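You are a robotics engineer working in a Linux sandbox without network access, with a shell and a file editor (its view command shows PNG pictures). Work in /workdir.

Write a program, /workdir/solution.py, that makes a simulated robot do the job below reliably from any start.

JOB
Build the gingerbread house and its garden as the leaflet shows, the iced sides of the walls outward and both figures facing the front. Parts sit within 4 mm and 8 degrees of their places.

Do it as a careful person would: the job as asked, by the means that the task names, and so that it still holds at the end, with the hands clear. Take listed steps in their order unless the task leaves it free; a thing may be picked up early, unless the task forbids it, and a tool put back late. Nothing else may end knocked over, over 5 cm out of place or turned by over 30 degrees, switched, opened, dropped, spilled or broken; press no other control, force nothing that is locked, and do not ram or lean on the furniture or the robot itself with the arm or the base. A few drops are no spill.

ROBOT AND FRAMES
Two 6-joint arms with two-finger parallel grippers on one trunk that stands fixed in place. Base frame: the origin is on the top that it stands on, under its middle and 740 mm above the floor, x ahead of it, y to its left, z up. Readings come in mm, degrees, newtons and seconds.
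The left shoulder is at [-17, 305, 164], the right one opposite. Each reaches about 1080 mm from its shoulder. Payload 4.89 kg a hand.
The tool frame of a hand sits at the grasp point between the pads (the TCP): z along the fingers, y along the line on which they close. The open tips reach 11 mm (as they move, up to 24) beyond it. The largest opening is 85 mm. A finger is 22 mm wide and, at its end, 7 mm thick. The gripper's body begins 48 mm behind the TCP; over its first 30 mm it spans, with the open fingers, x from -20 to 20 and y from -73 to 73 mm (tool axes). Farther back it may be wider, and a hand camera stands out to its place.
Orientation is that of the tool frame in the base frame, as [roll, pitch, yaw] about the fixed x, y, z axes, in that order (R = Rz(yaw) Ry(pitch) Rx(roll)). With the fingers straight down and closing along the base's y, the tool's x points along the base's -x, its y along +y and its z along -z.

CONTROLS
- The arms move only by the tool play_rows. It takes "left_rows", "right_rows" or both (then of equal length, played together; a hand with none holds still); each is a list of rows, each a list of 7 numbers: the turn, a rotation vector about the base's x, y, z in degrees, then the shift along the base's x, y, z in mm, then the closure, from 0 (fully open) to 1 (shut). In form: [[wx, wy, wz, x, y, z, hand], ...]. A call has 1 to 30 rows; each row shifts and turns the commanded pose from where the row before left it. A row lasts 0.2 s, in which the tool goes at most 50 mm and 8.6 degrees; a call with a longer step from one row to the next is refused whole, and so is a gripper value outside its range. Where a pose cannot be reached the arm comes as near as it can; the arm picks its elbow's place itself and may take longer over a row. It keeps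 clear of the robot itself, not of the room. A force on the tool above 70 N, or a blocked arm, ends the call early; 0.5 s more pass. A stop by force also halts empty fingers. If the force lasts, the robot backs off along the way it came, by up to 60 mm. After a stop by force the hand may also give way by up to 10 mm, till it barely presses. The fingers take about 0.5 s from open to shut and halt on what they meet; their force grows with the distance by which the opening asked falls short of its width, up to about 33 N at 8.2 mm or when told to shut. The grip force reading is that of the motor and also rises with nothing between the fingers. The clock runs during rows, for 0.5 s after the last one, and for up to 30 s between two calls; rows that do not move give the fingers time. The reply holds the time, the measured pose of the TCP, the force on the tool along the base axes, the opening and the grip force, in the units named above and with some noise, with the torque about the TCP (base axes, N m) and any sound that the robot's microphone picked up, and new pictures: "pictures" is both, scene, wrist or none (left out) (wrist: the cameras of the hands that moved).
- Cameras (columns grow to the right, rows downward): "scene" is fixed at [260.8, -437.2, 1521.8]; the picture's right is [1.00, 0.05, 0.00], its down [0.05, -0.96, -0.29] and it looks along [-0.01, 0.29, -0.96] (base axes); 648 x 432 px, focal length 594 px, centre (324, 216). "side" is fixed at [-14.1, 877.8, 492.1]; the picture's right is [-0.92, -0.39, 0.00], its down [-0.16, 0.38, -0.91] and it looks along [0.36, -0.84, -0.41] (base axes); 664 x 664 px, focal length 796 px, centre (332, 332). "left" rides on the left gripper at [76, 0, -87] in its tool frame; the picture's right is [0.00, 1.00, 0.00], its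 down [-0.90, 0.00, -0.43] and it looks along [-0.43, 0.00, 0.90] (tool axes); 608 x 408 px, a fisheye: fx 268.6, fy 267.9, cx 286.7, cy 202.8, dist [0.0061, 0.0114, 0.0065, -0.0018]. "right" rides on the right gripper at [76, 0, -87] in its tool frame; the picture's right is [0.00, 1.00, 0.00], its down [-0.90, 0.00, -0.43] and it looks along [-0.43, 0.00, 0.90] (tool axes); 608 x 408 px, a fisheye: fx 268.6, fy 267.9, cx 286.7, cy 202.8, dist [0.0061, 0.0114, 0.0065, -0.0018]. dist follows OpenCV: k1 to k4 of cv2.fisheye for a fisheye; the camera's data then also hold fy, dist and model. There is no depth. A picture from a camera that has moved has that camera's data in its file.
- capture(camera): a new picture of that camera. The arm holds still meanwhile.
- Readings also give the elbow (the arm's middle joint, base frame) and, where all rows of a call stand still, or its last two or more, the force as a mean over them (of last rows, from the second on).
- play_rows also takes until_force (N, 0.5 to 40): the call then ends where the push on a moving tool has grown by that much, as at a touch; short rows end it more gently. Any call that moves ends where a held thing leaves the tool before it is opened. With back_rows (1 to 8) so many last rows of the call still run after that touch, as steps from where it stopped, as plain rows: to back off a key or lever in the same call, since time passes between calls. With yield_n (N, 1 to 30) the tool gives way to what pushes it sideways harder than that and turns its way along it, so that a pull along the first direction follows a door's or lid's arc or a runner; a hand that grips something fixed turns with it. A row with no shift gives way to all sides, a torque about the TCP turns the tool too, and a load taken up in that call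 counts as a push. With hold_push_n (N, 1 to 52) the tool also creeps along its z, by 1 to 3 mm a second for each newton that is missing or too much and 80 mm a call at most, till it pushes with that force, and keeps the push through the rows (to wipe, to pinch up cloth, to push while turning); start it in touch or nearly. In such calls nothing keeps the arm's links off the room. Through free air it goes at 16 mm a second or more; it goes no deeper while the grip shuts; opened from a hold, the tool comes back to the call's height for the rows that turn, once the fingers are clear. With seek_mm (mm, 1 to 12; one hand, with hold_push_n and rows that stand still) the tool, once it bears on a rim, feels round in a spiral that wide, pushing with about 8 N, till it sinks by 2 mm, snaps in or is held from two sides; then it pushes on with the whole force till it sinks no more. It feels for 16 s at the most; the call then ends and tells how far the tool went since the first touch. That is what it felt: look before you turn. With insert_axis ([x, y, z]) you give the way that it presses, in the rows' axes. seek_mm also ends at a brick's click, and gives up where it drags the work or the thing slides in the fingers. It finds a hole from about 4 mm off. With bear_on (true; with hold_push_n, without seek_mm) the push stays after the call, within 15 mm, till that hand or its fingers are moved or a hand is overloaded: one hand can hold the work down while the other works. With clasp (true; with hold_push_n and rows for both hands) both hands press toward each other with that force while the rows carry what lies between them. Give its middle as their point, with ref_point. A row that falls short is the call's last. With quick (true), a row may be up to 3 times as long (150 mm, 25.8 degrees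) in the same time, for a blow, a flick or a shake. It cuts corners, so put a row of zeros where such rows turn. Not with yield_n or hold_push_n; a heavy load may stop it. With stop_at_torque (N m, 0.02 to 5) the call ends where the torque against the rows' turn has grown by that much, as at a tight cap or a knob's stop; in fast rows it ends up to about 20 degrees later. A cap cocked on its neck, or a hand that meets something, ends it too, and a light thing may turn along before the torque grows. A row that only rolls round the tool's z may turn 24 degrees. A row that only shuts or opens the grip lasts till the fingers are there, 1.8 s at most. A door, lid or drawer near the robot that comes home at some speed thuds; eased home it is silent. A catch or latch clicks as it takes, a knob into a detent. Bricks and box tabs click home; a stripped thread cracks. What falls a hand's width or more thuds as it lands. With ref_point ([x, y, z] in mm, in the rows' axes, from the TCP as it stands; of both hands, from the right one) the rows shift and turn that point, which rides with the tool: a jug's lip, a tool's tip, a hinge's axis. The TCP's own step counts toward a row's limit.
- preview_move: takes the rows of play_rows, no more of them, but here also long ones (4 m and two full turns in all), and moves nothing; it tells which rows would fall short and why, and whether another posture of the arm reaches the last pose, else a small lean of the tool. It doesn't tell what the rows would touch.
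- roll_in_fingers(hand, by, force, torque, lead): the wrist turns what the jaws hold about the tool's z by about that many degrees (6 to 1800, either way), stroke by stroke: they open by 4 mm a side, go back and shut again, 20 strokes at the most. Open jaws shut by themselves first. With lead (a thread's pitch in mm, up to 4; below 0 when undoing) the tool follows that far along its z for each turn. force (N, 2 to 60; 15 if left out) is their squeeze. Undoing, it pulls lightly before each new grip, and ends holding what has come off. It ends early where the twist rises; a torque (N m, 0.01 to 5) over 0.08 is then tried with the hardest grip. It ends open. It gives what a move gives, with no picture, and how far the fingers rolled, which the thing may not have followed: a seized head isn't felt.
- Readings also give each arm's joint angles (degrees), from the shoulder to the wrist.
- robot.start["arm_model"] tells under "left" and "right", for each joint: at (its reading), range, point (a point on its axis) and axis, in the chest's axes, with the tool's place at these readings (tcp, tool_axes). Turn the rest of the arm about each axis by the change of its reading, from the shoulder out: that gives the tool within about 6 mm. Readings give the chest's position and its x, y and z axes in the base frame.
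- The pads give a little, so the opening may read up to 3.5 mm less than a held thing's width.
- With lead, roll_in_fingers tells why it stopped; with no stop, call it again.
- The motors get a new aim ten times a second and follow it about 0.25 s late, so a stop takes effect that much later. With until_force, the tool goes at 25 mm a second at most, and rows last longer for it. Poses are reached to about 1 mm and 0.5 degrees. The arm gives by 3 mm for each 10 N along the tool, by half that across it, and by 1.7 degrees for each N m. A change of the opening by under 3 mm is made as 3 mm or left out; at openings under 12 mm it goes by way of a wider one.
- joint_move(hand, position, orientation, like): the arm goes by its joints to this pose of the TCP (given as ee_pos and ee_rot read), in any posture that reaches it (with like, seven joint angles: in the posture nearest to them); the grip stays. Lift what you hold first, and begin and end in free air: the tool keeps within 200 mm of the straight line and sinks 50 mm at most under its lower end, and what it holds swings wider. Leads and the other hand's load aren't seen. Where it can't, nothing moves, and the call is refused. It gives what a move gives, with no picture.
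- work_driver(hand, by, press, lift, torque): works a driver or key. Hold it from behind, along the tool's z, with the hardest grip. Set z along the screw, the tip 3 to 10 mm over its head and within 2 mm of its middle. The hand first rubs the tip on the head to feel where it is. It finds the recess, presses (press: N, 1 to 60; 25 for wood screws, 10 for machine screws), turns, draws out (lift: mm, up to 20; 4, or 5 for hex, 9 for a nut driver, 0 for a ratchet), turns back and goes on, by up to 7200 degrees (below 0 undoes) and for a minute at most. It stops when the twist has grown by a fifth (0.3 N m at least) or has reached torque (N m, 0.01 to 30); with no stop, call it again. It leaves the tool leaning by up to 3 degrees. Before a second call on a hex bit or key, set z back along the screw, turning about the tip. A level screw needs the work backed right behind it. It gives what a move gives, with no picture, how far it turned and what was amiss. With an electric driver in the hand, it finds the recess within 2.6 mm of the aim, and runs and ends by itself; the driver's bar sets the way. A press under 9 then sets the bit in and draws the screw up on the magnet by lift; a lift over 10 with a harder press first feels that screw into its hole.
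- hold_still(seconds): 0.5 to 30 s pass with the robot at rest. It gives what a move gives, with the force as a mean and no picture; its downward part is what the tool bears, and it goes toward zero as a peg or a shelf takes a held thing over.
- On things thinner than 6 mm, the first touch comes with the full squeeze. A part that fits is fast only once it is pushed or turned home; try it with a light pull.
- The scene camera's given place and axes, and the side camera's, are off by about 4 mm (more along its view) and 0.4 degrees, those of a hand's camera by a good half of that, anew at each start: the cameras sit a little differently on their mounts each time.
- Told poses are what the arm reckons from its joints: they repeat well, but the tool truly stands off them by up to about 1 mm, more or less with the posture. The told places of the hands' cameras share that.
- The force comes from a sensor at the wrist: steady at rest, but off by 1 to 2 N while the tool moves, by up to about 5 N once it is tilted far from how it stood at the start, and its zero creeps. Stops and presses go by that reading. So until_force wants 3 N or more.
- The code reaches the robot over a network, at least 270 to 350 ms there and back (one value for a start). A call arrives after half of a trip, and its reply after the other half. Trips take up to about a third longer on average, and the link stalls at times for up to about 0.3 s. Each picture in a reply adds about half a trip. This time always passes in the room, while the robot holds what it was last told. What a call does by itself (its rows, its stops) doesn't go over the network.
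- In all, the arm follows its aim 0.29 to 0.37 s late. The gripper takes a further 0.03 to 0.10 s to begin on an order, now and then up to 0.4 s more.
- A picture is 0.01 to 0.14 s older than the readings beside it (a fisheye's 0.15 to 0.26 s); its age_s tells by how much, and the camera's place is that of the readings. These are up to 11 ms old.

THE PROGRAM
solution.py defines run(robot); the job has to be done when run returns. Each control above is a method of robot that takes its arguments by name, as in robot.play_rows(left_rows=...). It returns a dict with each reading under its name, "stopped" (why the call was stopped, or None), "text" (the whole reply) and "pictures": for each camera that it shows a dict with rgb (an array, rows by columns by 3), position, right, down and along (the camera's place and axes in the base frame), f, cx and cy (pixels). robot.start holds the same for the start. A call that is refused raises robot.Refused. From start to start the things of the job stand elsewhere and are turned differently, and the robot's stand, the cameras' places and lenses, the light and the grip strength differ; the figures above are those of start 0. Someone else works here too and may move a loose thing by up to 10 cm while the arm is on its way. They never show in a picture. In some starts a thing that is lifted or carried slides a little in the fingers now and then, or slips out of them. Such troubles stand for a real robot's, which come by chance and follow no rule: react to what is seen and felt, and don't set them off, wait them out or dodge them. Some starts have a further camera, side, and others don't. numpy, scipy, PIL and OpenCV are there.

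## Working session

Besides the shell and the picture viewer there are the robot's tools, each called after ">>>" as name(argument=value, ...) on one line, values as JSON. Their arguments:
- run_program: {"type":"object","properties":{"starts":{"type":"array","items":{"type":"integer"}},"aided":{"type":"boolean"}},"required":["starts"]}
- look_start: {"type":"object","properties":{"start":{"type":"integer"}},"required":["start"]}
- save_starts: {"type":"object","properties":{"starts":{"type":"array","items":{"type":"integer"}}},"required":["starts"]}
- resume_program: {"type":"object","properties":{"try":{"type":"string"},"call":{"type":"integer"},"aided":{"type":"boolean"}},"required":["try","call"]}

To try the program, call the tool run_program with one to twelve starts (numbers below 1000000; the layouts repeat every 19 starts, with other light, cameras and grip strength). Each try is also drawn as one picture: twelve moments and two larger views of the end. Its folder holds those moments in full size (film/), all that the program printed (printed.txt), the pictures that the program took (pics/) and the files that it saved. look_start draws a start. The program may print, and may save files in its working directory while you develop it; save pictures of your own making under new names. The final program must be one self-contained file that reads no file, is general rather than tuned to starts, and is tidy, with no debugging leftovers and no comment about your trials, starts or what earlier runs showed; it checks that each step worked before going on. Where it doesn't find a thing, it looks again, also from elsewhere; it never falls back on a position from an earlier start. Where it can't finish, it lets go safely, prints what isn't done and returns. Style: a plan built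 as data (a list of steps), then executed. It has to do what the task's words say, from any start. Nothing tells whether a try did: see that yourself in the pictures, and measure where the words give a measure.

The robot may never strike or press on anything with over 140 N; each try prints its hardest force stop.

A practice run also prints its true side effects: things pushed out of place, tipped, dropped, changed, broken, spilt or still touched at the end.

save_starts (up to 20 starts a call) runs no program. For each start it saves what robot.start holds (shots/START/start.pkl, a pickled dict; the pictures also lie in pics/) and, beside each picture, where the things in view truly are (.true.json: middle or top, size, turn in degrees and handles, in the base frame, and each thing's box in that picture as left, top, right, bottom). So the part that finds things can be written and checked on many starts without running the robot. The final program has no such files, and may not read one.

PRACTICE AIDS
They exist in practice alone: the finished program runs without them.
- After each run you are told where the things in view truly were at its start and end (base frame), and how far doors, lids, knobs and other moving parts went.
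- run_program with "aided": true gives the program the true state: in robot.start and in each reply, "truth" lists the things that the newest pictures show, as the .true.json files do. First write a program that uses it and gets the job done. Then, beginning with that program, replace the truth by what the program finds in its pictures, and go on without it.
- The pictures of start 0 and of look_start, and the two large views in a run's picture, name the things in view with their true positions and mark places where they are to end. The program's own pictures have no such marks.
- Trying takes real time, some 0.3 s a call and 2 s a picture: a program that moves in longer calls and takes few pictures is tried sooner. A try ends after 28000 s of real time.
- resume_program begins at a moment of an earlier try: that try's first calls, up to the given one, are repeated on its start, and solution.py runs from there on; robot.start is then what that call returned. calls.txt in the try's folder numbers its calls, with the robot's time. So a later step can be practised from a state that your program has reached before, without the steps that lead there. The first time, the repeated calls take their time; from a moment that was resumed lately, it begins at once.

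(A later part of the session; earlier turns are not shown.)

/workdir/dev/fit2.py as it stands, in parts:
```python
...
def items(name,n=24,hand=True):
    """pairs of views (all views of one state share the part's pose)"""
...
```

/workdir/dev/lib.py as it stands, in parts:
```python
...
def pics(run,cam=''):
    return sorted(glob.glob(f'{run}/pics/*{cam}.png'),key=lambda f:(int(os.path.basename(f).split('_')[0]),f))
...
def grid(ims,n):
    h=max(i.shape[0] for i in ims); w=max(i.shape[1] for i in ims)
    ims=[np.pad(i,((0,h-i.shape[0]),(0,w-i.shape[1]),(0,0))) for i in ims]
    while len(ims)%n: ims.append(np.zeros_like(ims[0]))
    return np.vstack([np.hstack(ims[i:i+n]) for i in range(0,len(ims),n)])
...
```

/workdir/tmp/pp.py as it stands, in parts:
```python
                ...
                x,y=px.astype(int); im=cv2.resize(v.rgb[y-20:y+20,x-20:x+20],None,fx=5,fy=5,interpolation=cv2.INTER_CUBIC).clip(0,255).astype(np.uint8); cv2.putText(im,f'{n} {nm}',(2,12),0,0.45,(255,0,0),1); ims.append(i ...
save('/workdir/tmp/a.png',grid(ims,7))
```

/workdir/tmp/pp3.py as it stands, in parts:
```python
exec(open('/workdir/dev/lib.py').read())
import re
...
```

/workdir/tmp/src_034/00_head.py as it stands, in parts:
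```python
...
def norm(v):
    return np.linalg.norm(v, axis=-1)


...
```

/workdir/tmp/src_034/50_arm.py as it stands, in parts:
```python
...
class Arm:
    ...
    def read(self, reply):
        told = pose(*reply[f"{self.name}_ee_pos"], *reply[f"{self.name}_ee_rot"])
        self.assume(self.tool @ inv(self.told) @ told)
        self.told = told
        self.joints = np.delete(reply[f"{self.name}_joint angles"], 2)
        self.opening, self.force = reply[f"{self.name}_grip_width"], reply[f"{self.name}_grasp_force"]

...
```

>>> run_program(starts=[105,106,107,108,109,110,111,112,113,114,115,116])

```text
start 105: the program ran to its end; ended at 1560 s after 603 calls; force stops 0; side effects: none; picture: runs/034_start105/film.png
truly, at the start (base frame, mm): iced house board middle [294.0, 91.0, 13.0], turned -90.0 degrees; gingerbread gable middle [397.0, 340.0, 60.0], turned -88.0 degrees; gingerbread gable middle [401.0, -146.0, 60.0], turned -90.0 degrees; gingerbread wall middle [352.0, 316.0, 36.0], turned -88.0 degrees; gingerbread wall middle [355.0, -124.0, 36.0], turned -90.0 degrees; forked tree half middle [348.0, 400.0, 38.0], turned -88.0 degrees; forked tree half middle [355.0, -208.0, 38.0], turned -90.0 degrees; pointed tree half middle [392.0, 452.0, 46.0], turned -88.0 degrees; pointed tree half middle [401.0, -258.0, 46.0], turned -90.0 degrees; gingerbread man middle [346.0, 462.0, 40.0], turned -88.0 degrees; snowman biscuit middle [355.0, -270.0, 41.0], turned -90.0 degrees; biscuit fence middle [243.0, 442.0, 26.0], turned -88.0 degrees; biscuit fence middle [251.0, -253.0, 26.0], turned -90.0 degrees; gingerbread roof panel middle [243.0, 330.0, 20.0], turned -88.0 degrees; lollipop middle [191.0, 480.0, 10.0], turned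 -43.0 degrees; gingerbread roof panel middle [247.0, -141.0, 20.0], turned -90.0 degrees
truly, at the end (base frame, mm): iced house board middle [294.0, 91.0, 13.0], turned -90.0 degrees; gingerbread gable middle [378.0, 92.0, 64.0], turned 90.0 degrees; gingerbread gable middle [281.0, 91.0, 64.0], turned -90.0 degrees; gingerbread wall middle [329.0, 138.0, 40.0], turned 180.0 degrees; gingerbread wall middle [330.0, 45.0, 40.0], turned 0.0 degrees; forked tree half middle [346.0, 199.0, 42.0], turned 180.0 degrees; forked tree half middle [346.0, -17.0, 42.0], turned 0.0 degrees; pointed tree half middle [346.0, 199.0, 50.0], turned 90.0 degrees; pointed tree half middle [346.0, -17.0, 50.0], turned 91.0 degrees; gingerbread man middle [236.0, 125.0, 44.0], turned -90.0 degrees; snowman biscuit middle [235.0, 52.0, 45.0], turned -90.0 degrees; biscuit fence middle [204.0, -5.0, 30.0], turned 89.0 degrees; biscuit fence middle [204.0, 188.0, 30.0], turned 90.0 degrees; gingerbread roof panel middle [330.0, 55.0, 100.0], turned -180.0 degrees; lollipop middle [260.0, 201.0, 41.0], turned 42.0 degrees; gingerbread roof panel middle [330.0, 128.0, 100.0], turned 0.0 degrees
The house and its garden are built.

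start 106: the program ran to its end; ended at 2013 s after 726 calls; force stops 0; side effects: none; picture: runs/034_start106/film.png
truly, at the start (base frame, mm): iced house board middle [294.0, 51.0, 13.0], turned -92.0 degrees; gingerbread gable middle [388.0, 297.0, 60.0], turned -88.0 degrees; gingerbread gable middle [380.0, -194.0, 60.0], turned -89.0 degrees; gingerbread wall middle [342.0, 274.0, 36.0], turned -88.0 degrees; gingerbread wall middle [334.0, -172.0, 36.0], turned -89.0 degrees; forked tree half middle [340.0, 358.0, 38.0], turned -88.0 degrees; forked tree half middle [335.0, -256.0, 38.0], turned -89.0 degrees; pointed tree half middle [385.0, 409.0, 46.0], turned -88.0 degrees; pointed tree half middle [382.0, -306.0, 46.0], turned -89.0 degrees; gingerbread man middle [339.0, 420.0, 40.0], turned -88.0 degrees; snowman biscuit middle [336.0, -318.0, 41.0], turned -89.0 degrees; biscuit fence middle [235.0, 401.0, 26.0], turned -88.0 degrees; biscuit fence middle [232.0, -304.0, 26.0], turned -89.0 degrees; gingerbread roof panel middle [234.0, 289.0, 20.0], turned -88.0 degrees; lollipop middle [287.0, 410.0, 37.0], turned -89.0 degrees; gingerbread roof panel middle [226.0, -192.0, 20.0], turned -89.0 degrees
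truly, at the end (base frame, mm): iced house board middle [266.0, 62.0, 13.0], turned -92.0 degrees; gingerbread gable middle [350.0, 58.0, 64.0], turned 88.0 degrees; gingerbread gable middle [254.0, 62.0, 64.0], turned -92.0 degrees; gingerbread wall middle [304.0, 106.0, 40.0], turned 177.0 degrees; gingerbread wall middle [301.0, 14.0, 40.0], turned -2.0 degrees; forked tree half middle [322.0, 167.0, 42.0], turned 178.0 degrees; forked tree half middle [314.0, -49.0, 42.0], turned -2.0 degrees; pointed tree half middle [323.0, 167.0, 50.0], turned 87.0 degrees; pointed tree half middle [314.0, -49.0, 50.0], turned 88.0 degrees; gingerbread man middle [210.0, 98.0, 44.0], turned -92.0 degrees; snowman biscuit middle [206.0, 24.0, 45.0], turned -92.0 degrees; biscuit fence middle [172.0, -31.0, 30.0], turned -92.0 degrees; biscuit fence middle [180.0, 161.0, 30.0], turned -92.0 degrees; gingerbread roof panel middle [301.0, 23.0, 100.0], turned -3.0 degrees; lollipop middle [236.0, 171.0, 41.0], turned 90.0 degrees; gingerbread roof panel middle [303.0, 97.0, 100.0], turned 177.0 degrees
back gable: the board is not where it was
right fence: the fence does not go into its place
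The house and its garden are built.

start 107: the program ran to its end; ended at 1398 s after 544 calls; force stops 0; side effects: none; picture: runs/034_start107/film.png
truly, at the start (base frame, mm): iced house board middle [309.0, 101.0, 13.0], turned -91.0 degrees; gingerbread gable middle [403.0, 336.0, 60.0], turned -95.0 degrees; gingerbread gable middle [410.0, -136.0, 60.0], turned -89.0 degrees; gingerbread wall middle [355.0, 318.0, 36.0], turned -95.0 degrees; gingerbread wall middle [363.0, -115.0, 36.0], turned -89.0 degrees; forked tree half middle [362.0, 402.0, 38.0], turned -95.0 degrees; forked tree half middle [366.0, -199.0, 38.0], turned -89.0 degrees; pointed tree half middle [412.0, 448.0, 46.0], turned -95.0 degrees; pointed tree half middle [413.0, -248.0, 46.0], turned -89.0 degrees; gingerbread man middle [367.0, 463.0, 40.0], turned -95.0 degrees; snowman biscuit middle [367.0, -261.0, 41.0], turned -89.0 degrees; biscuit fence middle [262.0, 456.0, 26.0], turned -95.0 degrees; biscuit fence middle [263.0, -247.0, 26.0], turned -89.0 degrees; gingerbread roof panel middle [222.0, 330.0, 20.0], turned -21.0 degrees; lollipop middle [223.0, 451.0, 18.0], turned 124.0 degrees; gingerbread roof panel middle [256.0, -136.0, 20.0], turned -89.0 degrees
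truly, at the end (base frame, mm): iced house board middle [309.0, 101.0, 13.0], turned -91.0 degrees; gingerbread gable middle [393.0, 101.0, 64.0], turned 90.0 degrees; gingerbread gable middle [297.0, 101.0, 64.0], turned -91.0 degrees; gingerbread wall middle [346.0, 147.0, 40.0], turned 180.0 degrees; gingerbread wall middle [345.0, 55.0, 40.0], turned -1.0 degrees; forked tree half middle [362.0, 209.0, 42.0], turned 179.0 degrees; forked tree half middle [360.0, -7.0, 42.0], turned 180.0 degrees; pointed tree half middle [362.0, 208.0, 50.0], turned -90.0 degrees; pointed tree half middle [360.0, -7.0, 50.0], turned -91.0 degrees; gingerbread man middle [251.0, 136.0, 44.0], turned -90.0 degrees; snowman biscuit middle [250.0, 62.0, 45.0], turned -90.0 degrees; biscuit fence middle [220.0, 198.0, 30.0], turned 90.0 degrees; biscuit fence middle [218.0, 6.0, 30.0], turned 90.0 degrees; gingerbread roof panel middle [344.0, 64.0, 100.0], turned 179.0 degrees; lollipop middle [278.0, 211.0, 41.0], turned -33.0 degrees; gingerbread roof panel middle [346.0, 138.0, 100.0], turned 179.0 degrees
The house and its garden are built.

start 108: the program ran to its end; ended at 1580 s after 605 calls; force stops 0; side effects: none; picture: runs/034_start108/film.png
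truly, at the start (base frame, mm): iced house board middle [297.0, 102.0, 13.0], turned -90.0 degrees; gingerbread gable middle [391.0, 341.0, 60.0], turned -93.0 degrees; gingerbread gable middle [385.0, -133.0, 60.0], turned -90.0 degrees; gingerbread wall middle [344.0, 321.0, 36.0], turned -93.0 degrees; gingerbread wall middle [339.0, -111.0, 36.0], turned -90.0 degrees; forked tree half middle [348.0, 405.0, 38.0], turned -93.0 degrees; forked tree half middle [339.0, -195.0, 38.0], turned -90.0 degrees; pointed tree half middle [396.0, 453.0, 46.0], turned -93.0 degrees; pointed tree half middle [385.0, -245.0, 46.0], turned -90.0 degrees; gingerbread man middle [351.0, 467.0, 40.0], turned -93.0 degrees; snowman biscuit middle [338.0, -257.0, 41.0], turned -90.0 degrees; biscuit fence middle [246.0, 456.0, 26.0], turned -93.0 degrees; biscuit fence middle [235.0, -240.0, 26.0], turned -90.0 degrees; gingerbread roof panel middle [237.0, 345.0, 20.0], turned -93.0 degrees; lollipop middle [285.0, 486.0, 18.0], turned -53.0 degrees; gingerbread roof panel middle [231.0, -128.0, 20.0], turned -90.0 degrees
truly, at the end (base frame, mm): iced house board middle [297.0, 102.0, 13.0], turned -90.0 degrees; gingerbread gable middle [381.0, 102.0, 64.0], turned 91.0 degrees; gingerbread gable middle [284.0, 102.0, 64.0], turned -89.0 degrees; gingerbread wall middle [332.0, 148.0, 40.0], turned -180.0 degrees; gingerbread wall middle [333.0, 56.0, 40.0], turned 1.0 degrees; forked tree half middle [348.0, 210.0, 42.0], turned -180.0 degrees; forked tree half middle [350.0, -5.0, 42.0], turned -180.0 degrees; pointed tree half middle [348.0, 210.0, 50.0], turned 90.0 degrees; pointed tree half middle [350.0, -6.0, 50.0], turned 91.0 degrees; gingerbread man middle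 [238.0, 135.0, 44.0], turned -89.0 degrees; snowman biscuit middle [239.0, 61.0, 45.0], turned -89.0 degrees; biscuit fence middle [207.0, 6.0, 30.0], turned 90.0 degrees; biscuit fence middle [206.0, 198.0, 30.0], turned -89.0 degrees; gingerbread roof panel middle [333.0, 65.0, 100.0], turned 0.0 degrees; lollipop middle [262.0, 211.0, 41.0], turned -46.0 degrees; gingerbread roof panel middle [333.0, 139.0, 100.0], turned 0.0 degrees
The house and its garden are built.

start 109: the program ran to its end; ended at 1575 s after 602 calls; force stops 0; side effects: none; picture: runs/034_start109/film.png
truly, at the start (base frame, mm): iced house board middle [255.0, 150.0, 13.0], turned -90.0 degrees; gingerbread gable middle [347.0, 393.0, 60.0], turned -90.0 degrees; gingerbread gable middle [345.0, -95.0, 60.0], turned -90.0 degrees; gingerbread wall middle [301.0, 371.0, 36.0], turned -90.0 degrees; gingerbread wall middle [299.0, -73.0, 36.0], turned -90.0 degrees; forked tree half middle [301.0, 455.0, 38.0], turned -90.0 degrees; forked tree half middle [299.0, -157.0, 38.0], turned -90.0 degrees; pointed tree half middle [347.0, 505.0, 46.0], turned -90.0 degrees; pointed tree half middle [345.0, -207.0, 46.0], turned -90.0 degrees; gingerbread man middle [301.0, 517.0, 40.0], turned -90.0 degrees; snowman biscuit middle [299.0, -219.0, 41.0], turned -90.0 degrees; biscuit fence middle [197.0, 501.0, 26.0], turned -90.0 degrees; biscuit fence middle [195.0, -203.0, 26.0], turned -90.0 degrees; gingerbread roof panel middle [231.0, 387.0, 20.0], turned 89.0 degrees; lollipop middle [249.0, 509.0, 37.0], turned -90.0 degrees; gingerbread roof panel middle [191.0, -91.0, 20.0], turned -90.0 degrees
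truly, at the end (base frame, mm): iced house board middle [255.0, 150.0, 13.0], turned -90.0 degrees; gingerbread gable middle [339.0, 150.0, 64.0], turned 90.0 degrees; gingerbread gable middle [243.0, 150.0, 64.0], turned -90.0 degrees; gingerbread wall middle [291.0, 196.0, 40.0], turned 179.0 degrees; gingerbread wall middle [291.0, 103.0, 40.0], turned 0.0 degrees; forked tree half middle [307.0, 258.0, 42.0], turned -180.0 degrees; forked tree half middle [307.0, 42.0, 42.0], turned 180.0 degrees; pointed tree half middle [308.0, 258.0, 50.0], turned -89.0 degrees; pointed tree half middle [308.0, 42.0, 50.0], turned -90.0 degrees; gingerbread man middle [197.0, 185.0, 44.0], turned -90.0 degrees; snowman biscuit middle [197.0, 110.0, 45.0], turned -90.0 degrees; biscuit fence middle [165.0, 53.0, 30.0], turned 90.0 degrees; biscuit fence middle [165.0, 246.0, 30.0], turned 90.0 degrees; gingerbread roof panel middle [291.0, 113.0, 100.0], turned -180.0 degrees; lollipop middle [222.0, 259.0, 41.0], turned 155.0 degrees; gingerbread roof panel middle [292.0, 187.0, 100.0], turned 0.0 degrees
The house and its garden are built.

start 110: the program ran to its end; ended at 1832 s after 671 calls; force stops 0; side effects: none; picture: runs/034_start110/film.png
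truly, at the start (base frame, mm): iced house board middle [305.0, 100.0, 13.0], turned -90.0 degrees; gingerbread gable middle [381.0, 346.0, 60.0], turned -87.0 degrees; gingerbread gable middle [397.0, -143.0, 60.0], turned -90.0 degrees; gingerbread wall middle [336.0, 322.0, 36.0], turned -87.0 degrees; gingerbread wall middle [351.0, -121.0, 36.0], turned -90.0 degrees; forked tree half middle [332.0, 406.0, 38.0], turned -87.0 degrees; forked tree half middle [351.0, -205.0, 38.0], turned -90.0 degrees; pointed tree half middle [376.0, 458.0, 46.0], turned -87.0 degrees; pointed tree half middle [397.0, -255.0, 46.0], turned -90.0 degrees; gingerbread man middle [329.0, 468.0, 40.0], turned -87.0 degrees; snowman biscuit middle [351.0, -267.0, 41.0], turned -90.0 degrees; biscuit fence middle [226.0, 448.0, 26.0], turned -87.0 degrees; biscuit fence middle [247.0, -251.0, 26.0], turned -90.0 degrees; gingerbread roof panel middle [227.0, 335.0, 20.0], turned -87.0 degrees; lollipop middle [198.0, 503.0, 7.0], turned 106.0 degrees; gingerbread roof panel middle [243.0, -139.0, 20.0], turned -90.0 degrees
truly, at the end (base frame, mm): iced house board middle [305.0, 100.0, 13.0], turned -90.0 degrees; gingerbread gable middle [389.0, 100.0, 64.0], turned 90.0 degrees; gingerbread gable middle [292.0, 100.0, 64.0], turned -90.0 degrees; gingerbread wall middle [341.0, 146.0, 40.0], turned 180.0 degrees; gingerbread wall middle [342.0, 54.0, 40.0], turned 0.0 degrees; forked tree half middle [357.0, 208.0, 42.0], turned 0.0 degrees; forked tree half middle [357.0, -8.0, 42.0], turned 0.0 degrees; pointed tree half middle [357.0, 208.0, 50.0], turned -90.0 degrees; pointed tree half middle [356.0, -7.0, 50.0], turned -90.0 degrees; gingerbread man middle [247.0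, 134.0, 44.0], turned -90.0 degrees; snowman biscuit middle [247.0, 60.0, 45.0], turned -90.0 degrees; biscuit fence middle [215.0, 4.0, 30.0], turned 90.0 degrees; biscuit fence middle [215.0, 196.0, 30.0], turned -90.0 degrees; gingerbread roof panel middle [341.0, 63.0, 100.0], turned 0.0 degrees; lollipop middle [270.0, 207.0, 41.0], turned 178.0 degrees; gingerbread roof panel middle [341.0, 137.0, 100.0], turned -180.0 degrees
The house and its garden are built.

start 111: the program ran to its end; ended at 1888 s after 684 calls; force stops 0; side effects: none; picture: runs/034_start111/film.png
truly, at the start (base frame, mm): iced house board middle [285.0, 97.0, 13.0], turned -87.0 degrees; gingerbread gable middle [381.0, 337.0, 60.0], turned -92.0 degrees; gingerbread gable middle [397.0, -143.0, 60.0], turned -90.0 degrees; gingerbread wall middle [334.0, 316.0, 36.0], turned -92.0 degrees; gingerbread wall middle [351.0, -121.0, 36.0], turned -90.0 degrees; forked tree half middle [337.0, 400.0, 38.0], turned -92.0 degrees; forked tree half middle [351.0, -205.0, 38.0], turned -90.0 degrees; pointed tree half middle [384.0, 449.0, 46.0], turned -92.0 degrees; pointed tree half middle [397.0, -255.0, 46.0], turned -90.0 degrees; gingerbread man middle [339.0, 462.0, 40.0], turned -92.0 degrees; snowman biscuit middle [351.0, -267.0, 41.0], turned -90.0 degrees; biscuit fence middle [234.0, 450.0, 26.0], turned -92.0 degrees; biscuit fence middle [247.0, -251.0, 26.0], turned -90.0 degrees; gingerbread roof panel middle [227.0, 338.0, 20.0], turned -92.0 degrees; lollipop middle [286.0, 456.0, 37.0], turned -92.0 degrees; gingerbread roof panel middle [243.0, -139.0, 20.0], turned -90.0 degrees
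truly, at the end (base frame, mm): iced house board middle [285.0, 97.0, 13.0], turned -87.0 degrees; gingerbread gable middle [370.0, 102.0, 64.0], turned 94.0 degrees; gingerbread gable middle [274.0, 96.0, 64.0], turned -87.0 degrees; gingerbread wall middle [318.0, 145.0, 40.0], turned -177.0 degrees; gingerbread wall middle [325.0, 53.0, 40.0], turned 3.0 degrees; forked tree half middle [331.0, 208.0, 42.0], turned -177.0 degrees; forked tree half middle [344.0, -7.0, 42.0], turned 3.0 degrees; pointed tree half middle [331.0, 208.0, 50.0], turned -87.0 degrees; pointed tree half middle [344.0, -7.0, 50.0], turned 94.0 degrees; gingerbread man middle [225.0, 128.0, 44.0], turned -87.0 degrees; snowman biscuit middle [230.0, 54.0, 45.0], turned -86.0 degrees; biscuit fence middle [202.0, -4.0, 30.0], turned 93.0 degrees; biscuit fence middle [190.0, 187.0, 30.0], turned -86.0 degrees; gingerbread roof panel middle [323.0, 62.0, 100.0], turned 3.0 degrees; lollipop middle [244.0, 203.0, 41.0], turned 134.0 degrees; gingerbread roof panel middle [320.0, 136.0, 100.0], turned 3.0 degrees
purple lollipop: it is not plain where the stem of the purple lollipop points
purple lollipop: it is not plain where the stem of the purple lollipop points
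purple lollipop: it is not plain where the stem of the purple lollipop points
The house and its garden are built.

start 112: the program ran to its end; ended at 2643 s after 953 calls; force stops 0; side effects: none; picture: runs/034_start112/film.png
truly, at the start (base frame, mm): iced house board middle [305.0, 150.0, 13.0], turned -92.0 degrees; gingerbread gable middle [405.0, 389.0, 60.0], turned -93.0 degrees; gingerbread gable middle [397.0, -93.0, 60.0], turned -90.0 degrees; gingerbread wall middle [358.0, 369.0, 36.0], turned -93.0 degrees; gingerbread wall middle [351.0, -71.0, 36.0], turned -90.0 degrees; forked tree half middle [362.0, 453.0, 38.0], turned -93.0 degrees; forked tree half middle [351.0, -155.0, 38.0], turned -90.0 degrees; pointed tree half middle [411.0, 500.0, 46.0], turned -93.0 degrees; pointed tree half middle [397.0, -205.0, 46.0], turned -90.0 degrees; gingerbread man middle [366.0, 515.0, 40.0], turned -93.0 degrees; snowman biscuit middle [351.0, -217.0, 41.0], turned -90.0 degrees; biscuit fence middle [261.0, 504.0, 26.0], turned -93.0 degrees; biscuit fence middle [247.0, -201.0, 26.0], turned -90.0 degrees; gingerbread roof panel middle [251.0, 392.0, 20.0], turned -93.0 degrees; lollipop middle [153.0, 510.0, 7.0], turned -148.0 degrees; gingerbread roof panel middle [243.0, -89.0, 20.0], turned -90.0 degrees
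truly, at the end (base frame, mm): iced house board middle [305.0, 150.0, 13.0], turned -92.0 degrees; gingerbread gable middle [390.0, 146.0, 64.0], turned 88.0 degrees; gingerbread gable middle [293.0, 150.0, 64.0], turned -92.0 degrees; gingerbread wall middle [344.0, 195.0, 40.0], turned 178.0 degrees; gingerbread wall middle [340.0, 102.0, 40.0], turned -2.0 degrees; forked tree half middle [361.0, 255.0, 42.0], turned -2.0 degrees; forked tree half middle [354.0, 40.0, 42.0], turned 178.0 degrees; pointed tree half middle [361.0, 256.0, 50.0], turned -92.0 degrees; pointed tree half middle [354.0, 41.0, 50.0], turned -92.0 degrees; gingerbread man middle [248.0, 185.0, 44.0], turned -91.0 degrees; snowman biscuit middle [246.0, 112.0, 45.0], turned -92.0 degrees; biscuit fence middle [219.0, 249.0, 30.0], turned 88.0 degrees; biscuit fence middle [212.0, 57.0, 30.0], turned -92.0 degrees; gingerbread roof panel middle [340.0, 111.0, 100.0], turned -2.0 degrees; lollipop middle [274.0, 259.0, 41.0], turned 13.0 degrees; gingerbread roof panel middle [343.0, 185.0, 100.0], turned 178.0 degrees
orange lollipop: the orange lollipop has shifted too far in the fingers
The house and its garden are built.

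start 113: the program ran to its end; ended at 1617 s after 618 calls; force stops 0; side effects: none; picture: runs/034_start113/film.png
truly, at the start (base frame, mm): iced house board middle [305.0, 100.0, 13.0], turned -90.0 degrees; gingerbread gable middle [413.0, 342.0, 60.0], turned -91.0 degrees; gingerbread gable middle [397.0, -143.0, 60.0], turned -90.0 degrees; gingerbread wall middle [366.0, 321.0, 36.0], turned -91.0 degrees; gingerbread wall middle [351.0, -121.0, 36.0], turned -90.0 degrees; forked tree half middle [368.0, 405.0, 38.0], turned -91.0 degrees; forked tree half middle [351.0, -205.0, 38.0], turned -90.0 degrees; pointed tree half middle [415.0, 454.0, 46.0], turned -91.0 degrees; pointed tree half middle [397.0, -255.0, 46.0], turned -90.0 degrees; gingerbread man middle [369.0, 467.0, 40.0], turned -91.0 degrees; snowman biscuit middle [351.0, -267.0, 41.0], turned -90.0 degrees; biscuit fence middle [265.0, 453.0, 26.0], turned -91.0 degrees; biscuit fence middle [247.0, -251.0, 26.0], turned -90.0 degrees; gingerbread roof panel middle [247.0, 330.0, 20.0], turned -180.0 degrees; lollipop middle [309.0, 480.0, 18.0], turned 114.0 degrees; gingerbread roof panel middle [243.0, -139.0, 20.0], turned -90.0 degrees
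truly, at the end (base frame, mm): iced house board middle [305.0, 100.0, 13.0], turned -90.0 degrees; gingerbread gable middle [389.0, 101.0, 64.0], turned 90.0 degrees; gingerbread gable middle [292.0, 100.0, 64.0], turned -90.0 degrees; gingerbread wall middle [341.0, 147.0, 40.0], turned -180.0 degrees; gingerbread wall middle [342.0, 54.0, 40.0], turned 0.0 degrees; forked tree half middle [357.0, 208.0, 42.0], turned -180.0 degrees; forked tree half middle [357.0, -8.0, 42.0], turned 0.0 degrees; pointed tree half middle [357.0, 209.0, 50.0], turned 90.0 degrees; pointed tree half middle [357.0, -7.0, 50.0], turned -90.0 degrees; gingerbread man middle [247.0, 134.0, 44.0], turned -90.0 degrees; snowman biscuit middle [247.0, 60.0, 45.0], turned -90.0 degrees; biscuit fence middle [215.0, 4.0, 30.0], turned -90.0 degrees; biscuit fence middle [215.0, 196.0, 30.0], turned 90.0 degrees; gingerbread roof panel middle [341.0, 64.0, 100.0], turned -180.0 degrees; lollipop middle [272.0, 209.0, 41.0], turned 105.0 degrees; gingerbread roof panel middle [341.0, 137.0, 100.0], turned -180.0 degrees
purple lollipop: the left arm fell short
The house and its garden are built.

start 114: the program ran to its end; ended at 1967 s after 710 calls; force stops 0; side effects: none; picture: runs/034_start114/film.png
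truly, at the start (base frame, mm): iced house board middle [269.0, 64.0, 13.0], turned -5.0 degrees; gingerbread gable middle [365.0, 278.0, 60.0], turned -92.0 degrees; gingerbread gable middle [335.0, -189.0, 60.0], turned -89.0 degrees; gingerbread wall middle [318.0, 258.0, 36.0], turned -92.0 degrees; gingerbread wall middle [289.0, -168.0, 36.0], turned -89.0 degrees; forked tree half middle [321.0, 342.0, 38.0], turned -92.0 degrees; forked tree half middle [289.0, -252.0, 38.0], turned -89.0 degrees; pointed tree half middle [369.0, 390.0, 46.0], turned -92.0 degrees; pointed tree half middle [336.0, -301.0, 46.0], turned -89.0 degrees; gingerbread man middle [323.0, 404.0, 40.0], turned -92.0 degrees; snowman biscuit middle [290.0, -314.0, 41.0], turned -89.0 degrees; biscuit fence middle [219.0, 391.0, 26.0], turned -92.0 degrees; biscuit fence middle [186.0, -299.0, 26.0], turned -89.0 degrees; gingerbread roof panel middle [211.0, 279.0, 20.0], turned -92.0 degrees; lollipop middle [263.0, 415.0, 18.0], turned 163.0 degrees; gingerbread roof panel middle [181.0, -187.0, 20.0], turned -89.0 degrees
truly, at the end (base frame, mm): iced house board middle [269.0, 64.0, 13.0], turned -5.0 degrees; gingerbread gable middle [277.0, 148.0, 64.0], turned 175.0 degrees; gingerbread gable middle [268.0, 52.0, 64.0], turned -5.0 degrees; gingerbread wall middle [226.0, 104.0, 40.0], turned -95.0 degrees; gingerbread wall middle [319.0, 96.0, 40.0], turned 85.0 degrees; forked tree half middle [167.0, 125.0, 42.0], turned -95.0 degrees; forked tree half middle [381.0, 107.0, 42.0], turned 85.0 degrees; pointed tree half middle [166.0, 125.0, 50.0], turned -5.0 degrees; pointed tree half middle [381.0, 107.0, 50.0], turned -5.0 degrees; gingerbread man middle [230.0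, 10.0, 44.0], turned -5.0 degrees; snowman biscuit middle [305.0, 3.0, 45.0], turned -5.0 degrees; biscuit fence middle [357.0, -34.0, 30.0], turned 175.0 degrees; biscuit fence middle [166.0, -17.0, 30.0], turned -5.0 degrees; gingerbread roof panel middle [309.0, 96.0, 100.0], turned 85.0 degrees; lollipop middle [160.0, 42.0, 41.0], turned -8.0 degrees; gingerbread roof panel middle [236.0, 104.0, 100.0], turned -95.0 degrees
The house and its garden are built.

start 115: the program ran to its end; ended at 2371 s after 821 calls; force stops 0; side effects: none; picture: runs/034_start115/film.png
truly, at the start (base frame, mm): iced house board middle [247.0, 150.0, 13.0], turned -89.0 degrees; gingerbread gable middle [347.0, 384.0, 60.0], turned -92.0 degrees; gingerbread gable middle [347.0, -93.0, 60.0], turned -90.0 degrees; gingerbread wall middle [300.0, 364.0, 36.0], turned -92.0 degrees; gingerbread wall middle [301.0, -71.0, 36.0], turned -90.0 degrees; forked tree half middle [303.0, 448.0, 38.0], turned -92.0 degrees; forked tree half middle [301.0, -155.0, 38.0], turned -90.0 degrees; pointed tree half middle [351.0, 496.0, 46.0], turned -92.0 degrees; pointed tree half middle [347.0, -205.0, 46.0], turned -90.0 degrees; gingerbread man middle [305.0, 510.0, 40.0], turned -92.0 degrees; snowman biscuit middle [301.0, -217.0, 41.0], turned -90.0 degrees; biscuit fence middle [201.0, 497.0, 26.0], turned -92.0 degrees; biscuit fence middle [197.0, -201.0, 26.0], turned -90.0 degrees; gingerbread roof panel middle [193.0, 386.0, 20.0], turned -92.0 degrees; lollipop middle [156.0, 541.0, 18.0], turned 27.0 degrees; gingerbread roof panel middle [193.0, -89.0, 20.0], turned -90.0 degrees
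truly, at the end (base frame, mm): iced house board middle [247.0, 150.0, 13.0], turned -89.0 degrees; gingerbread gable middle [332.0, 151.0, 64.0], turned 91.0 degrees; gingerbread gable middle [234.0, 150.0, 64.0], turned -89.0 degrees; gingerbread wall middle [283.0, 197.0, 40.0], turned -179.0 degrees; gingerbread wall middle [284.0, 103.0, 40.0], turned 0.0 degrees; forked tree half middle [298.0, 259.0, 42.0], turned -180.0 degrees; forked tree half middle [300.0, 42.0, 42.0], turned 1.0 degrees; pointed tree half middle [298.0, 259.0, 50.0], turned -90.0 degrees; pointed tree half middle [300.0, 42.0, 50.0], turned 91.0 degrees; gingerbread man middle [189.0, 183.0, 44.0], turned -89.0 degrees; snowman biscuit middle [190.0, 110.0, 45.0], turned -89.0 degrees; biscuit fence middle [158.0, 53.0, 30.0], turned 91.0 degrees; biscuit fence middle [156.0, 244.0, 30.0], turned -89.0 degrees; gingerbread roof panel middle [284.0, 114.0, 100.0], turned 1.0 degrees; lollipop middle [214.0, 258.0, 41.0], turned 112.0 degrees; gingerbread roof panel middle [282.0, 187.0, 100.0], turned 1.0 degrees
purple lollipop: it is not plain where the stem of the purple lollipop points
purple lollipop: it is not plain where the stem of the purple lollipop points
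purple lollipop: it is not plain where the stem of the purple lollipop points
The house and its garden are built.

start 116: the program ran to its end; ended at 2144 s after 776 calls; force stops 0; side effects: none; picture: runs/034_start116/film.png
truly, at the start (base frame, mm): iced house board middle [255.0, 100.0, 13.0], turned -90.0 degrees; gingerbread gable middle [348.0, 333.0, 60.0], turned -93.0 degrees; gingerbread gable middle [347.0, -143.0, 60.0], turned -90.0 degrees; gingerbread wall middle [300.0, 314.0, 36.0], turned -93.0 degrees; gingerbread wall middle [301.0, -121.0, 36.0], turned -90.0 degrees; forked tree half middle [305.0, 398.0, 38.0], turned -93.0 degrees; forked tree half middle [301.0, -205.0, 38.0], turned -90.0 degrees; pointed tree half middle [353.0, 445.0, 46.0], turned -93.0 degrees; pointed tree half middle [347.0, -255.0, 46.0], turned -90.0 degrees; gingerbread man middle [308.0, 459.0, 40.0], turned -93.0 degrees; snowman biscuit middle [301.0, -267.0, 41.0], turned -90.0 degrees; biscuit fence middle [203.0, 449.0, 26.0], turned -93.0 degrees; biscuit fence middle [197.0, -251.0, 26.0], turned -90.0 degrees; gingerbread roof panel middle [194.0, 337.0, 20.0], turned -93.0 degrees; lollipop middle [255.0, 454.0, 37.0], turned -93.0 degrees; gingerbread roof panel middle [176.0, -123.0, 20.0], turned -95.0 degrees
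truly, at the end (base frame, mm): iced house board middle [255.0, 100.0, 13.0], turned -90.0 degrees; gingerbread gable middle [339.0, 100.0, 64.0], turned 90.0 degrees; gingerbread gable middle [243.0, 101.0, 64.0], turned -90.0 degrees; gingerbread wall middle [291.0, 146.0, 40.0], turned 180.0 degrees; gingerbread wall middle [291.0, 54.0, 40.0], turned 0.0 degrees; forked tree half middle [307.0, 208.0, 42.0], turned 180.0 degrees; forked tree half middle [307.0, -8.0, 42.0], turned 180.0 degrees; pointed tree half middle [308.0, 208.0, 50.0], turned -90.0 degrees; pointed tree half middle [308.0, -8.0, 50.0], turned 90.0 degrees; gingerbread man middle [197.0, 135.0, 44.0], turned -90.0 degrees; snowman biscuit middle [197.0, 61.0, 45.0], turned -90.0 degrees; biscuit fence middle [165.0, 5.0, 30.0], turned -90.0 degrees; biscuit fence middle [165.0, 196.0, 30.0], turned 90.0 degrees; gingerbread roof panel middle [292.0, 64.0, 100.0], turned 0.0 degrees; lollipop middle [220.0, 209.0, 41.0], turned -82.0 degrees; gingerbread roof panel middle [292.0, 137.0, 100.0], turned 0.0 degrees
right forked tree half: the forked tree half does not go into its place
purple lollipop: the fingers met something on their way to the purple lollipop
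The house and its garden are built.
```

```bash
cd /workdir; md5sum solution.py; ls runs/034_start105 runs/034_start105/film; cat runs/034_start105/printed.txt | cut -c1-200; ls dev; ls runs/034_start105/pics | tail -8
```

```text
c587457c423771f9fa093aaabbff2cd3  solution.py
runs/034_start105:
calls.txt
film
film.png
pics
printed.txt
solution.py

runs/034_start105/film:
00_0s.png
01_78s.png
02_112s.png
03_173s.png
04_262s.png
05_373s.png
06_468s.png
07_655s.png
08_904s.png
09_1202s.png
10_1338s.png
11_1560s.png
The house and its garden are built.
a1.py
a10.py
a11.py
a2.py
a3.py
a4.py
a5.py
a6.py
a7.py
a8.py
a9.py
al.py
base.py
bias.py
boardfit.py
build.sh
c.py
calib0.py
carry.py
costs.py
d1.py
d2.py
d3.py
d4.py
d5.py
d6.py
d7.py
d8.py
d9.py
drop.py
e1.py
e2.py
ed.py
exp1.py
exp2.py
exp_head.py
explore1.py
explore2.py
fake.py
fake2.py
fit2.py
g.py
g2.py
g3.py
grips.py
gs.py
gs2.py
gs3.py
gs4.py
h.py
init.py
insp.py
kin0.py
l.sh
ld.py
lean.py
leans.py
lg.py
lh.py
lib.py
lk.py
lolli.py
lolli2.py
lolli3.py
lolli4.py
lolli5.py
lp.py
lr.py
lt.py
man.py
nv.py
p1.py
prev0.py
rec.py
replay.py
ri.py
rl.py
rl2.py
rs.py
s.py
s2.py
seek.py
shares.py
short.py
short2.py
short3.py
show.sh
slips.py
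sum.py
survey0.py
t1.py
t10.py
t11.py
t12.py
t13.py
t14.py
t15.py
t16.py
t17.py
t18.py
t19.py
t2.py
t3.py
t4.py
t5.py
t6.py
t7.py
t8.py
t9.py
t_held.py
t_lean.py
track.py
util.py
v.py
v2.py
why.py
z.py
648_left.json
648_left.png
650_left.json
650_left.png
652_right.json
652_right.png
654_right.json
654_right.png
```

View /workdir/runs/034_start112/film.png

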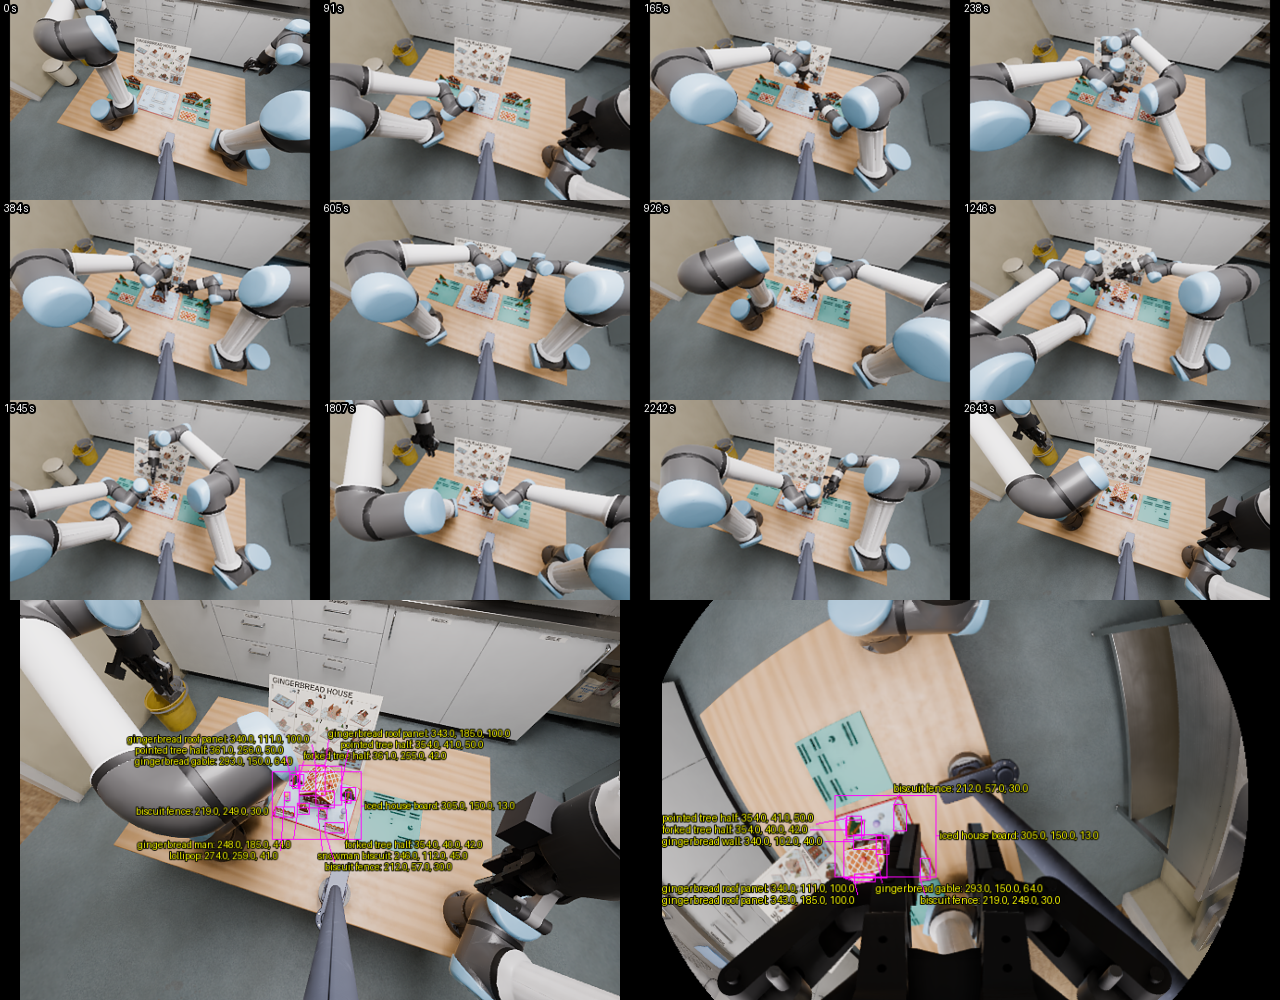

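```bash
cd /workdir; export OMP_NUM_THREADS=1; cat > dev/check34.py <<'E'
import numpy as np
# board; gable x2; wall x2; forked x2; pointed x2; man; snowman; fence x2; roof; lollipop; roof  (x y z turn)
D={
105:"294 91 13 -90;378 92 64 90;281 91 64 -90;329 138 40 180;330 45 40 0;346 199 42 180;346 -17 42 0;346 199 50 90;346 -17 50 91;236 125 44 -90;235 52 45 -90;204 -5 30 89;204 188 30 90;330 55 100 -180;260 201 41 42;330 128 100 0",
106:"266 62 13 -92;350 58 64 88;254 62 64 -92;304 106 40 177;301 14 40 -2;322 167 42 178;314 -49 42 -2;323 167 50 87;314 -49 50 88;210 98 44 -92;206 24 45 -92;172 -31 30 -92;180 161 30 -92;301 23 100 -3;236 171 41 90;303 97 100 177",
107:"309 101 13 -91;393 101 64 90;297 101 64 -91;346 147 40 180;345 55 40 -1;362 209 42 179;360 -7 42 180;362 208 50 -90;360 -7 50 -91;251 136 44 -90;250 62 45 -90;220 198 30 90;218 6 30 90;344 64 100 179;278 211 41 -33;346 138 100 179",
108:"297 102 13 -90;381 102 64 91;284 102 64 -89;332 148 40 -180;333 56 40 1;348 210 42 -180;350 -5 42 -180;348 210 50 90;350 -6 50 91;238 135 44 -89;239 61 45 -89;207 6 30 90;206 198 30 -89;333 65 100 0;262 211 41 -46;333 139 100 0",
109:"255 150 13 -90;339 150 64 90;243 150 64 -90;291 196 40 179;291 103 40 0;307 258 42 -180;307 42 42 180;308 258 50 -89;308 42 50 -90;197 185 44 -90;197 110 45 -90;165 53 30 90;165 246 30 90;291 113 100 -180;222 259 41 155;292 187 100 0",
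110:"305 100 13 -90;389 100 64 90;292 100 64 -90;341 146 40 180;342 54 40 0;357 208 42 0;357 -8 42 0;357 208 50 -90;356 -7 50 -90;247 134 44 -90;247 60 45 -90;215 4 30 90;215 196 30 -90;341 63 100 0;270 207 41 178;341 137 100 -180",
111:"285 97 13 -87;370 102 64 94;274 96 64 -87;318 145 40 -177;325 53 40 3;331 208 42 -177;344 -7 42 3;331 208 50 -87;344 -7 50 94;225 128 44 -87;230 54 45 -86;202 -4 30 93;190 187 30 -86;323 62 100 3;244 203 41 134;320 136 100 3",
112:"305 150 13 -92;390 146 64 88;293 150 64 -92;344 195 40 178;340 102 40 -2;361 255 42 -2;354 40 42 178;361 256 50 -92;354 41 50 -92;248 185 44 -91;246 112 45 -92;219 249 30 88;212 57 30 -92;340 111 100 -2;274 259 41 13;343 185 100 178",
113:"305 100 13 -90;389 101 64 90;292 100 64 -90;341 147 40 -180;342 54 40 0;357 208 42 -180;357 -8 42 0;357 209 50 90;357 -7 50 -90;247 134 44 -90;247 60 45 -90;215 4 30 -90;215 196 30 90;341 64 100 -180;272 209 41 105;341 137 100 -180",
114:"269 64 13 -5;277 148 64 175;268 52 64 -5;226 104 40 -95;319 96 40 85;167 125 42 -95;381 107 42 85;166 125 50 -5;381 107 50 -5;230 10 44 -5;305 3 45 -5;357 -34 30 175;166 -17 30 -5;309 96 100 85;160 42 41 -8;236 104 100 -95",
115:"247 150 13 -89;332 151 64 91;234 150 64 -89;283 197 40 -179;284 103 40 0;298 259 42 -180;300 42 42 1;298 259 50 -90;300 42 50 91;189 183 44 -89;190 110 45 -89;158 53 30 91;156 244 30 -89;284 114 100 1;214 258 41 112;282 187 100 1",
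116:"255 100 13 -90;339 100 64 90;243 101 64 -90;291 146 40 180;291 54 40 0;307 208 42 180;307 -8 42 180;308 208 50 -90;308 -8 50 90;197 135 44 -90;197 61 45 -90;165 5 30 -90;165 196 30 90;292 64 100 0;220 209 41 -82;292 137 100 0"}
G=[(0,84.5,64,180),(0,-12.5,64,0)];W=[(-46.5,36,40,-90),(46.5,36,40,90)];F=[(-108,52,42,90),(108,52,42,90)];P=[(-108,52,50,0),(108,52,50,0)]
Fe=[(-96,-90,30,0),(96,-90,30,0)];R=[(-37,36,100,90),(37,36,100,90)]
K=[(G,360)]*2+[(W,360)]*2+[(F,180)]*2+[(P,180)]*2+[([(-34,-58,44,0)],360),([(40,-58,45,0)],360)]+[(Fe,180)]*2+[(R,180),([(-108,-34,41,0)],0),(R,180)]
for s,t in D.items():
    a=np.array([r.split() for r in t.split(';')],float); b=a[0]; c,n=np.cos(np.radians(b[3])),np.sin(np.radians(b[3])); ds=[];an=[];used=set()
    for p,(pl,per) in zip(a[1:],K):
        d=p[:2]-b[:2]; q=np.array([c*d[0]+n*d[1],-n*d[0]+c*d[1],p[2]]); best=min(pl,key=lambda x:np.linalg.norm(q-x[:3])); used.add(best)
        ds.append(np.linalg.norm(q-best[:3])); an.append(abs((p[3]-b[3]-best[3]+per/2)%per-per/2) if per else 0)
    print(s,'places filled',len(used),'worst mm %.1f'%max(ds),'worst deg %.0f'%max(an),'orange %.1f'%ds[13])
E
python dev/check34.py
python - <<'E'
exec(open('/workdir/dev/lib.py').read())
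ims=[]
for s in range(105,117):
    P=pics(f'/workdir/runs/034_start{s}')
    for f in (P[-3],P[-1]):
        im=cv2.imread(f)[...,::-1][20:330,130:450].copy(); cv2.putText(im,str(s),(3,16),0,0.6,(255,0,0),2); ims.append(im)
cv2.imwrite('/workdir/tmp/a.png',grid(ims[:12],4)[...,::-1]); cv2.imwrite('/workdir/tmp/b.png',grid(ims[12:],4)[...,::-1])
E
```

```text
105 places filled 15 worst mm 2.0 worst deg 1 orange 2.0
106 places filled 15 worst mm 1.7 worst deg 1 orange 0.2
107 places filled 15 worst mm 1.8 worst deg 1 orange 1.8
108 places filled 15 worst mm 1.4 worst deg 1 orange 1.4
109 places filled 15 worst mm 1.4 worst deg 1 orange 1.4
110 places filled 15 worst mm 1.4 worst deg 0 orange 1.4
111 places filled 15 worst mm 1.9 worst deg 1 orange 1.4
112 places filled 15 worst mm 1.4 worst deg 1 orange 0.8
113 places filled 15 worst mm 1.4 worst deg 0 orange 1.4
114 places filled 15 worst mm 2.9 worst deg 0 orange 2.9
115 places filled 15 worst mm 2.9 worst deg 1 orange 2.9
116 places filled 15 worst mm 1.4 worst deg 0 orange 1.4
```

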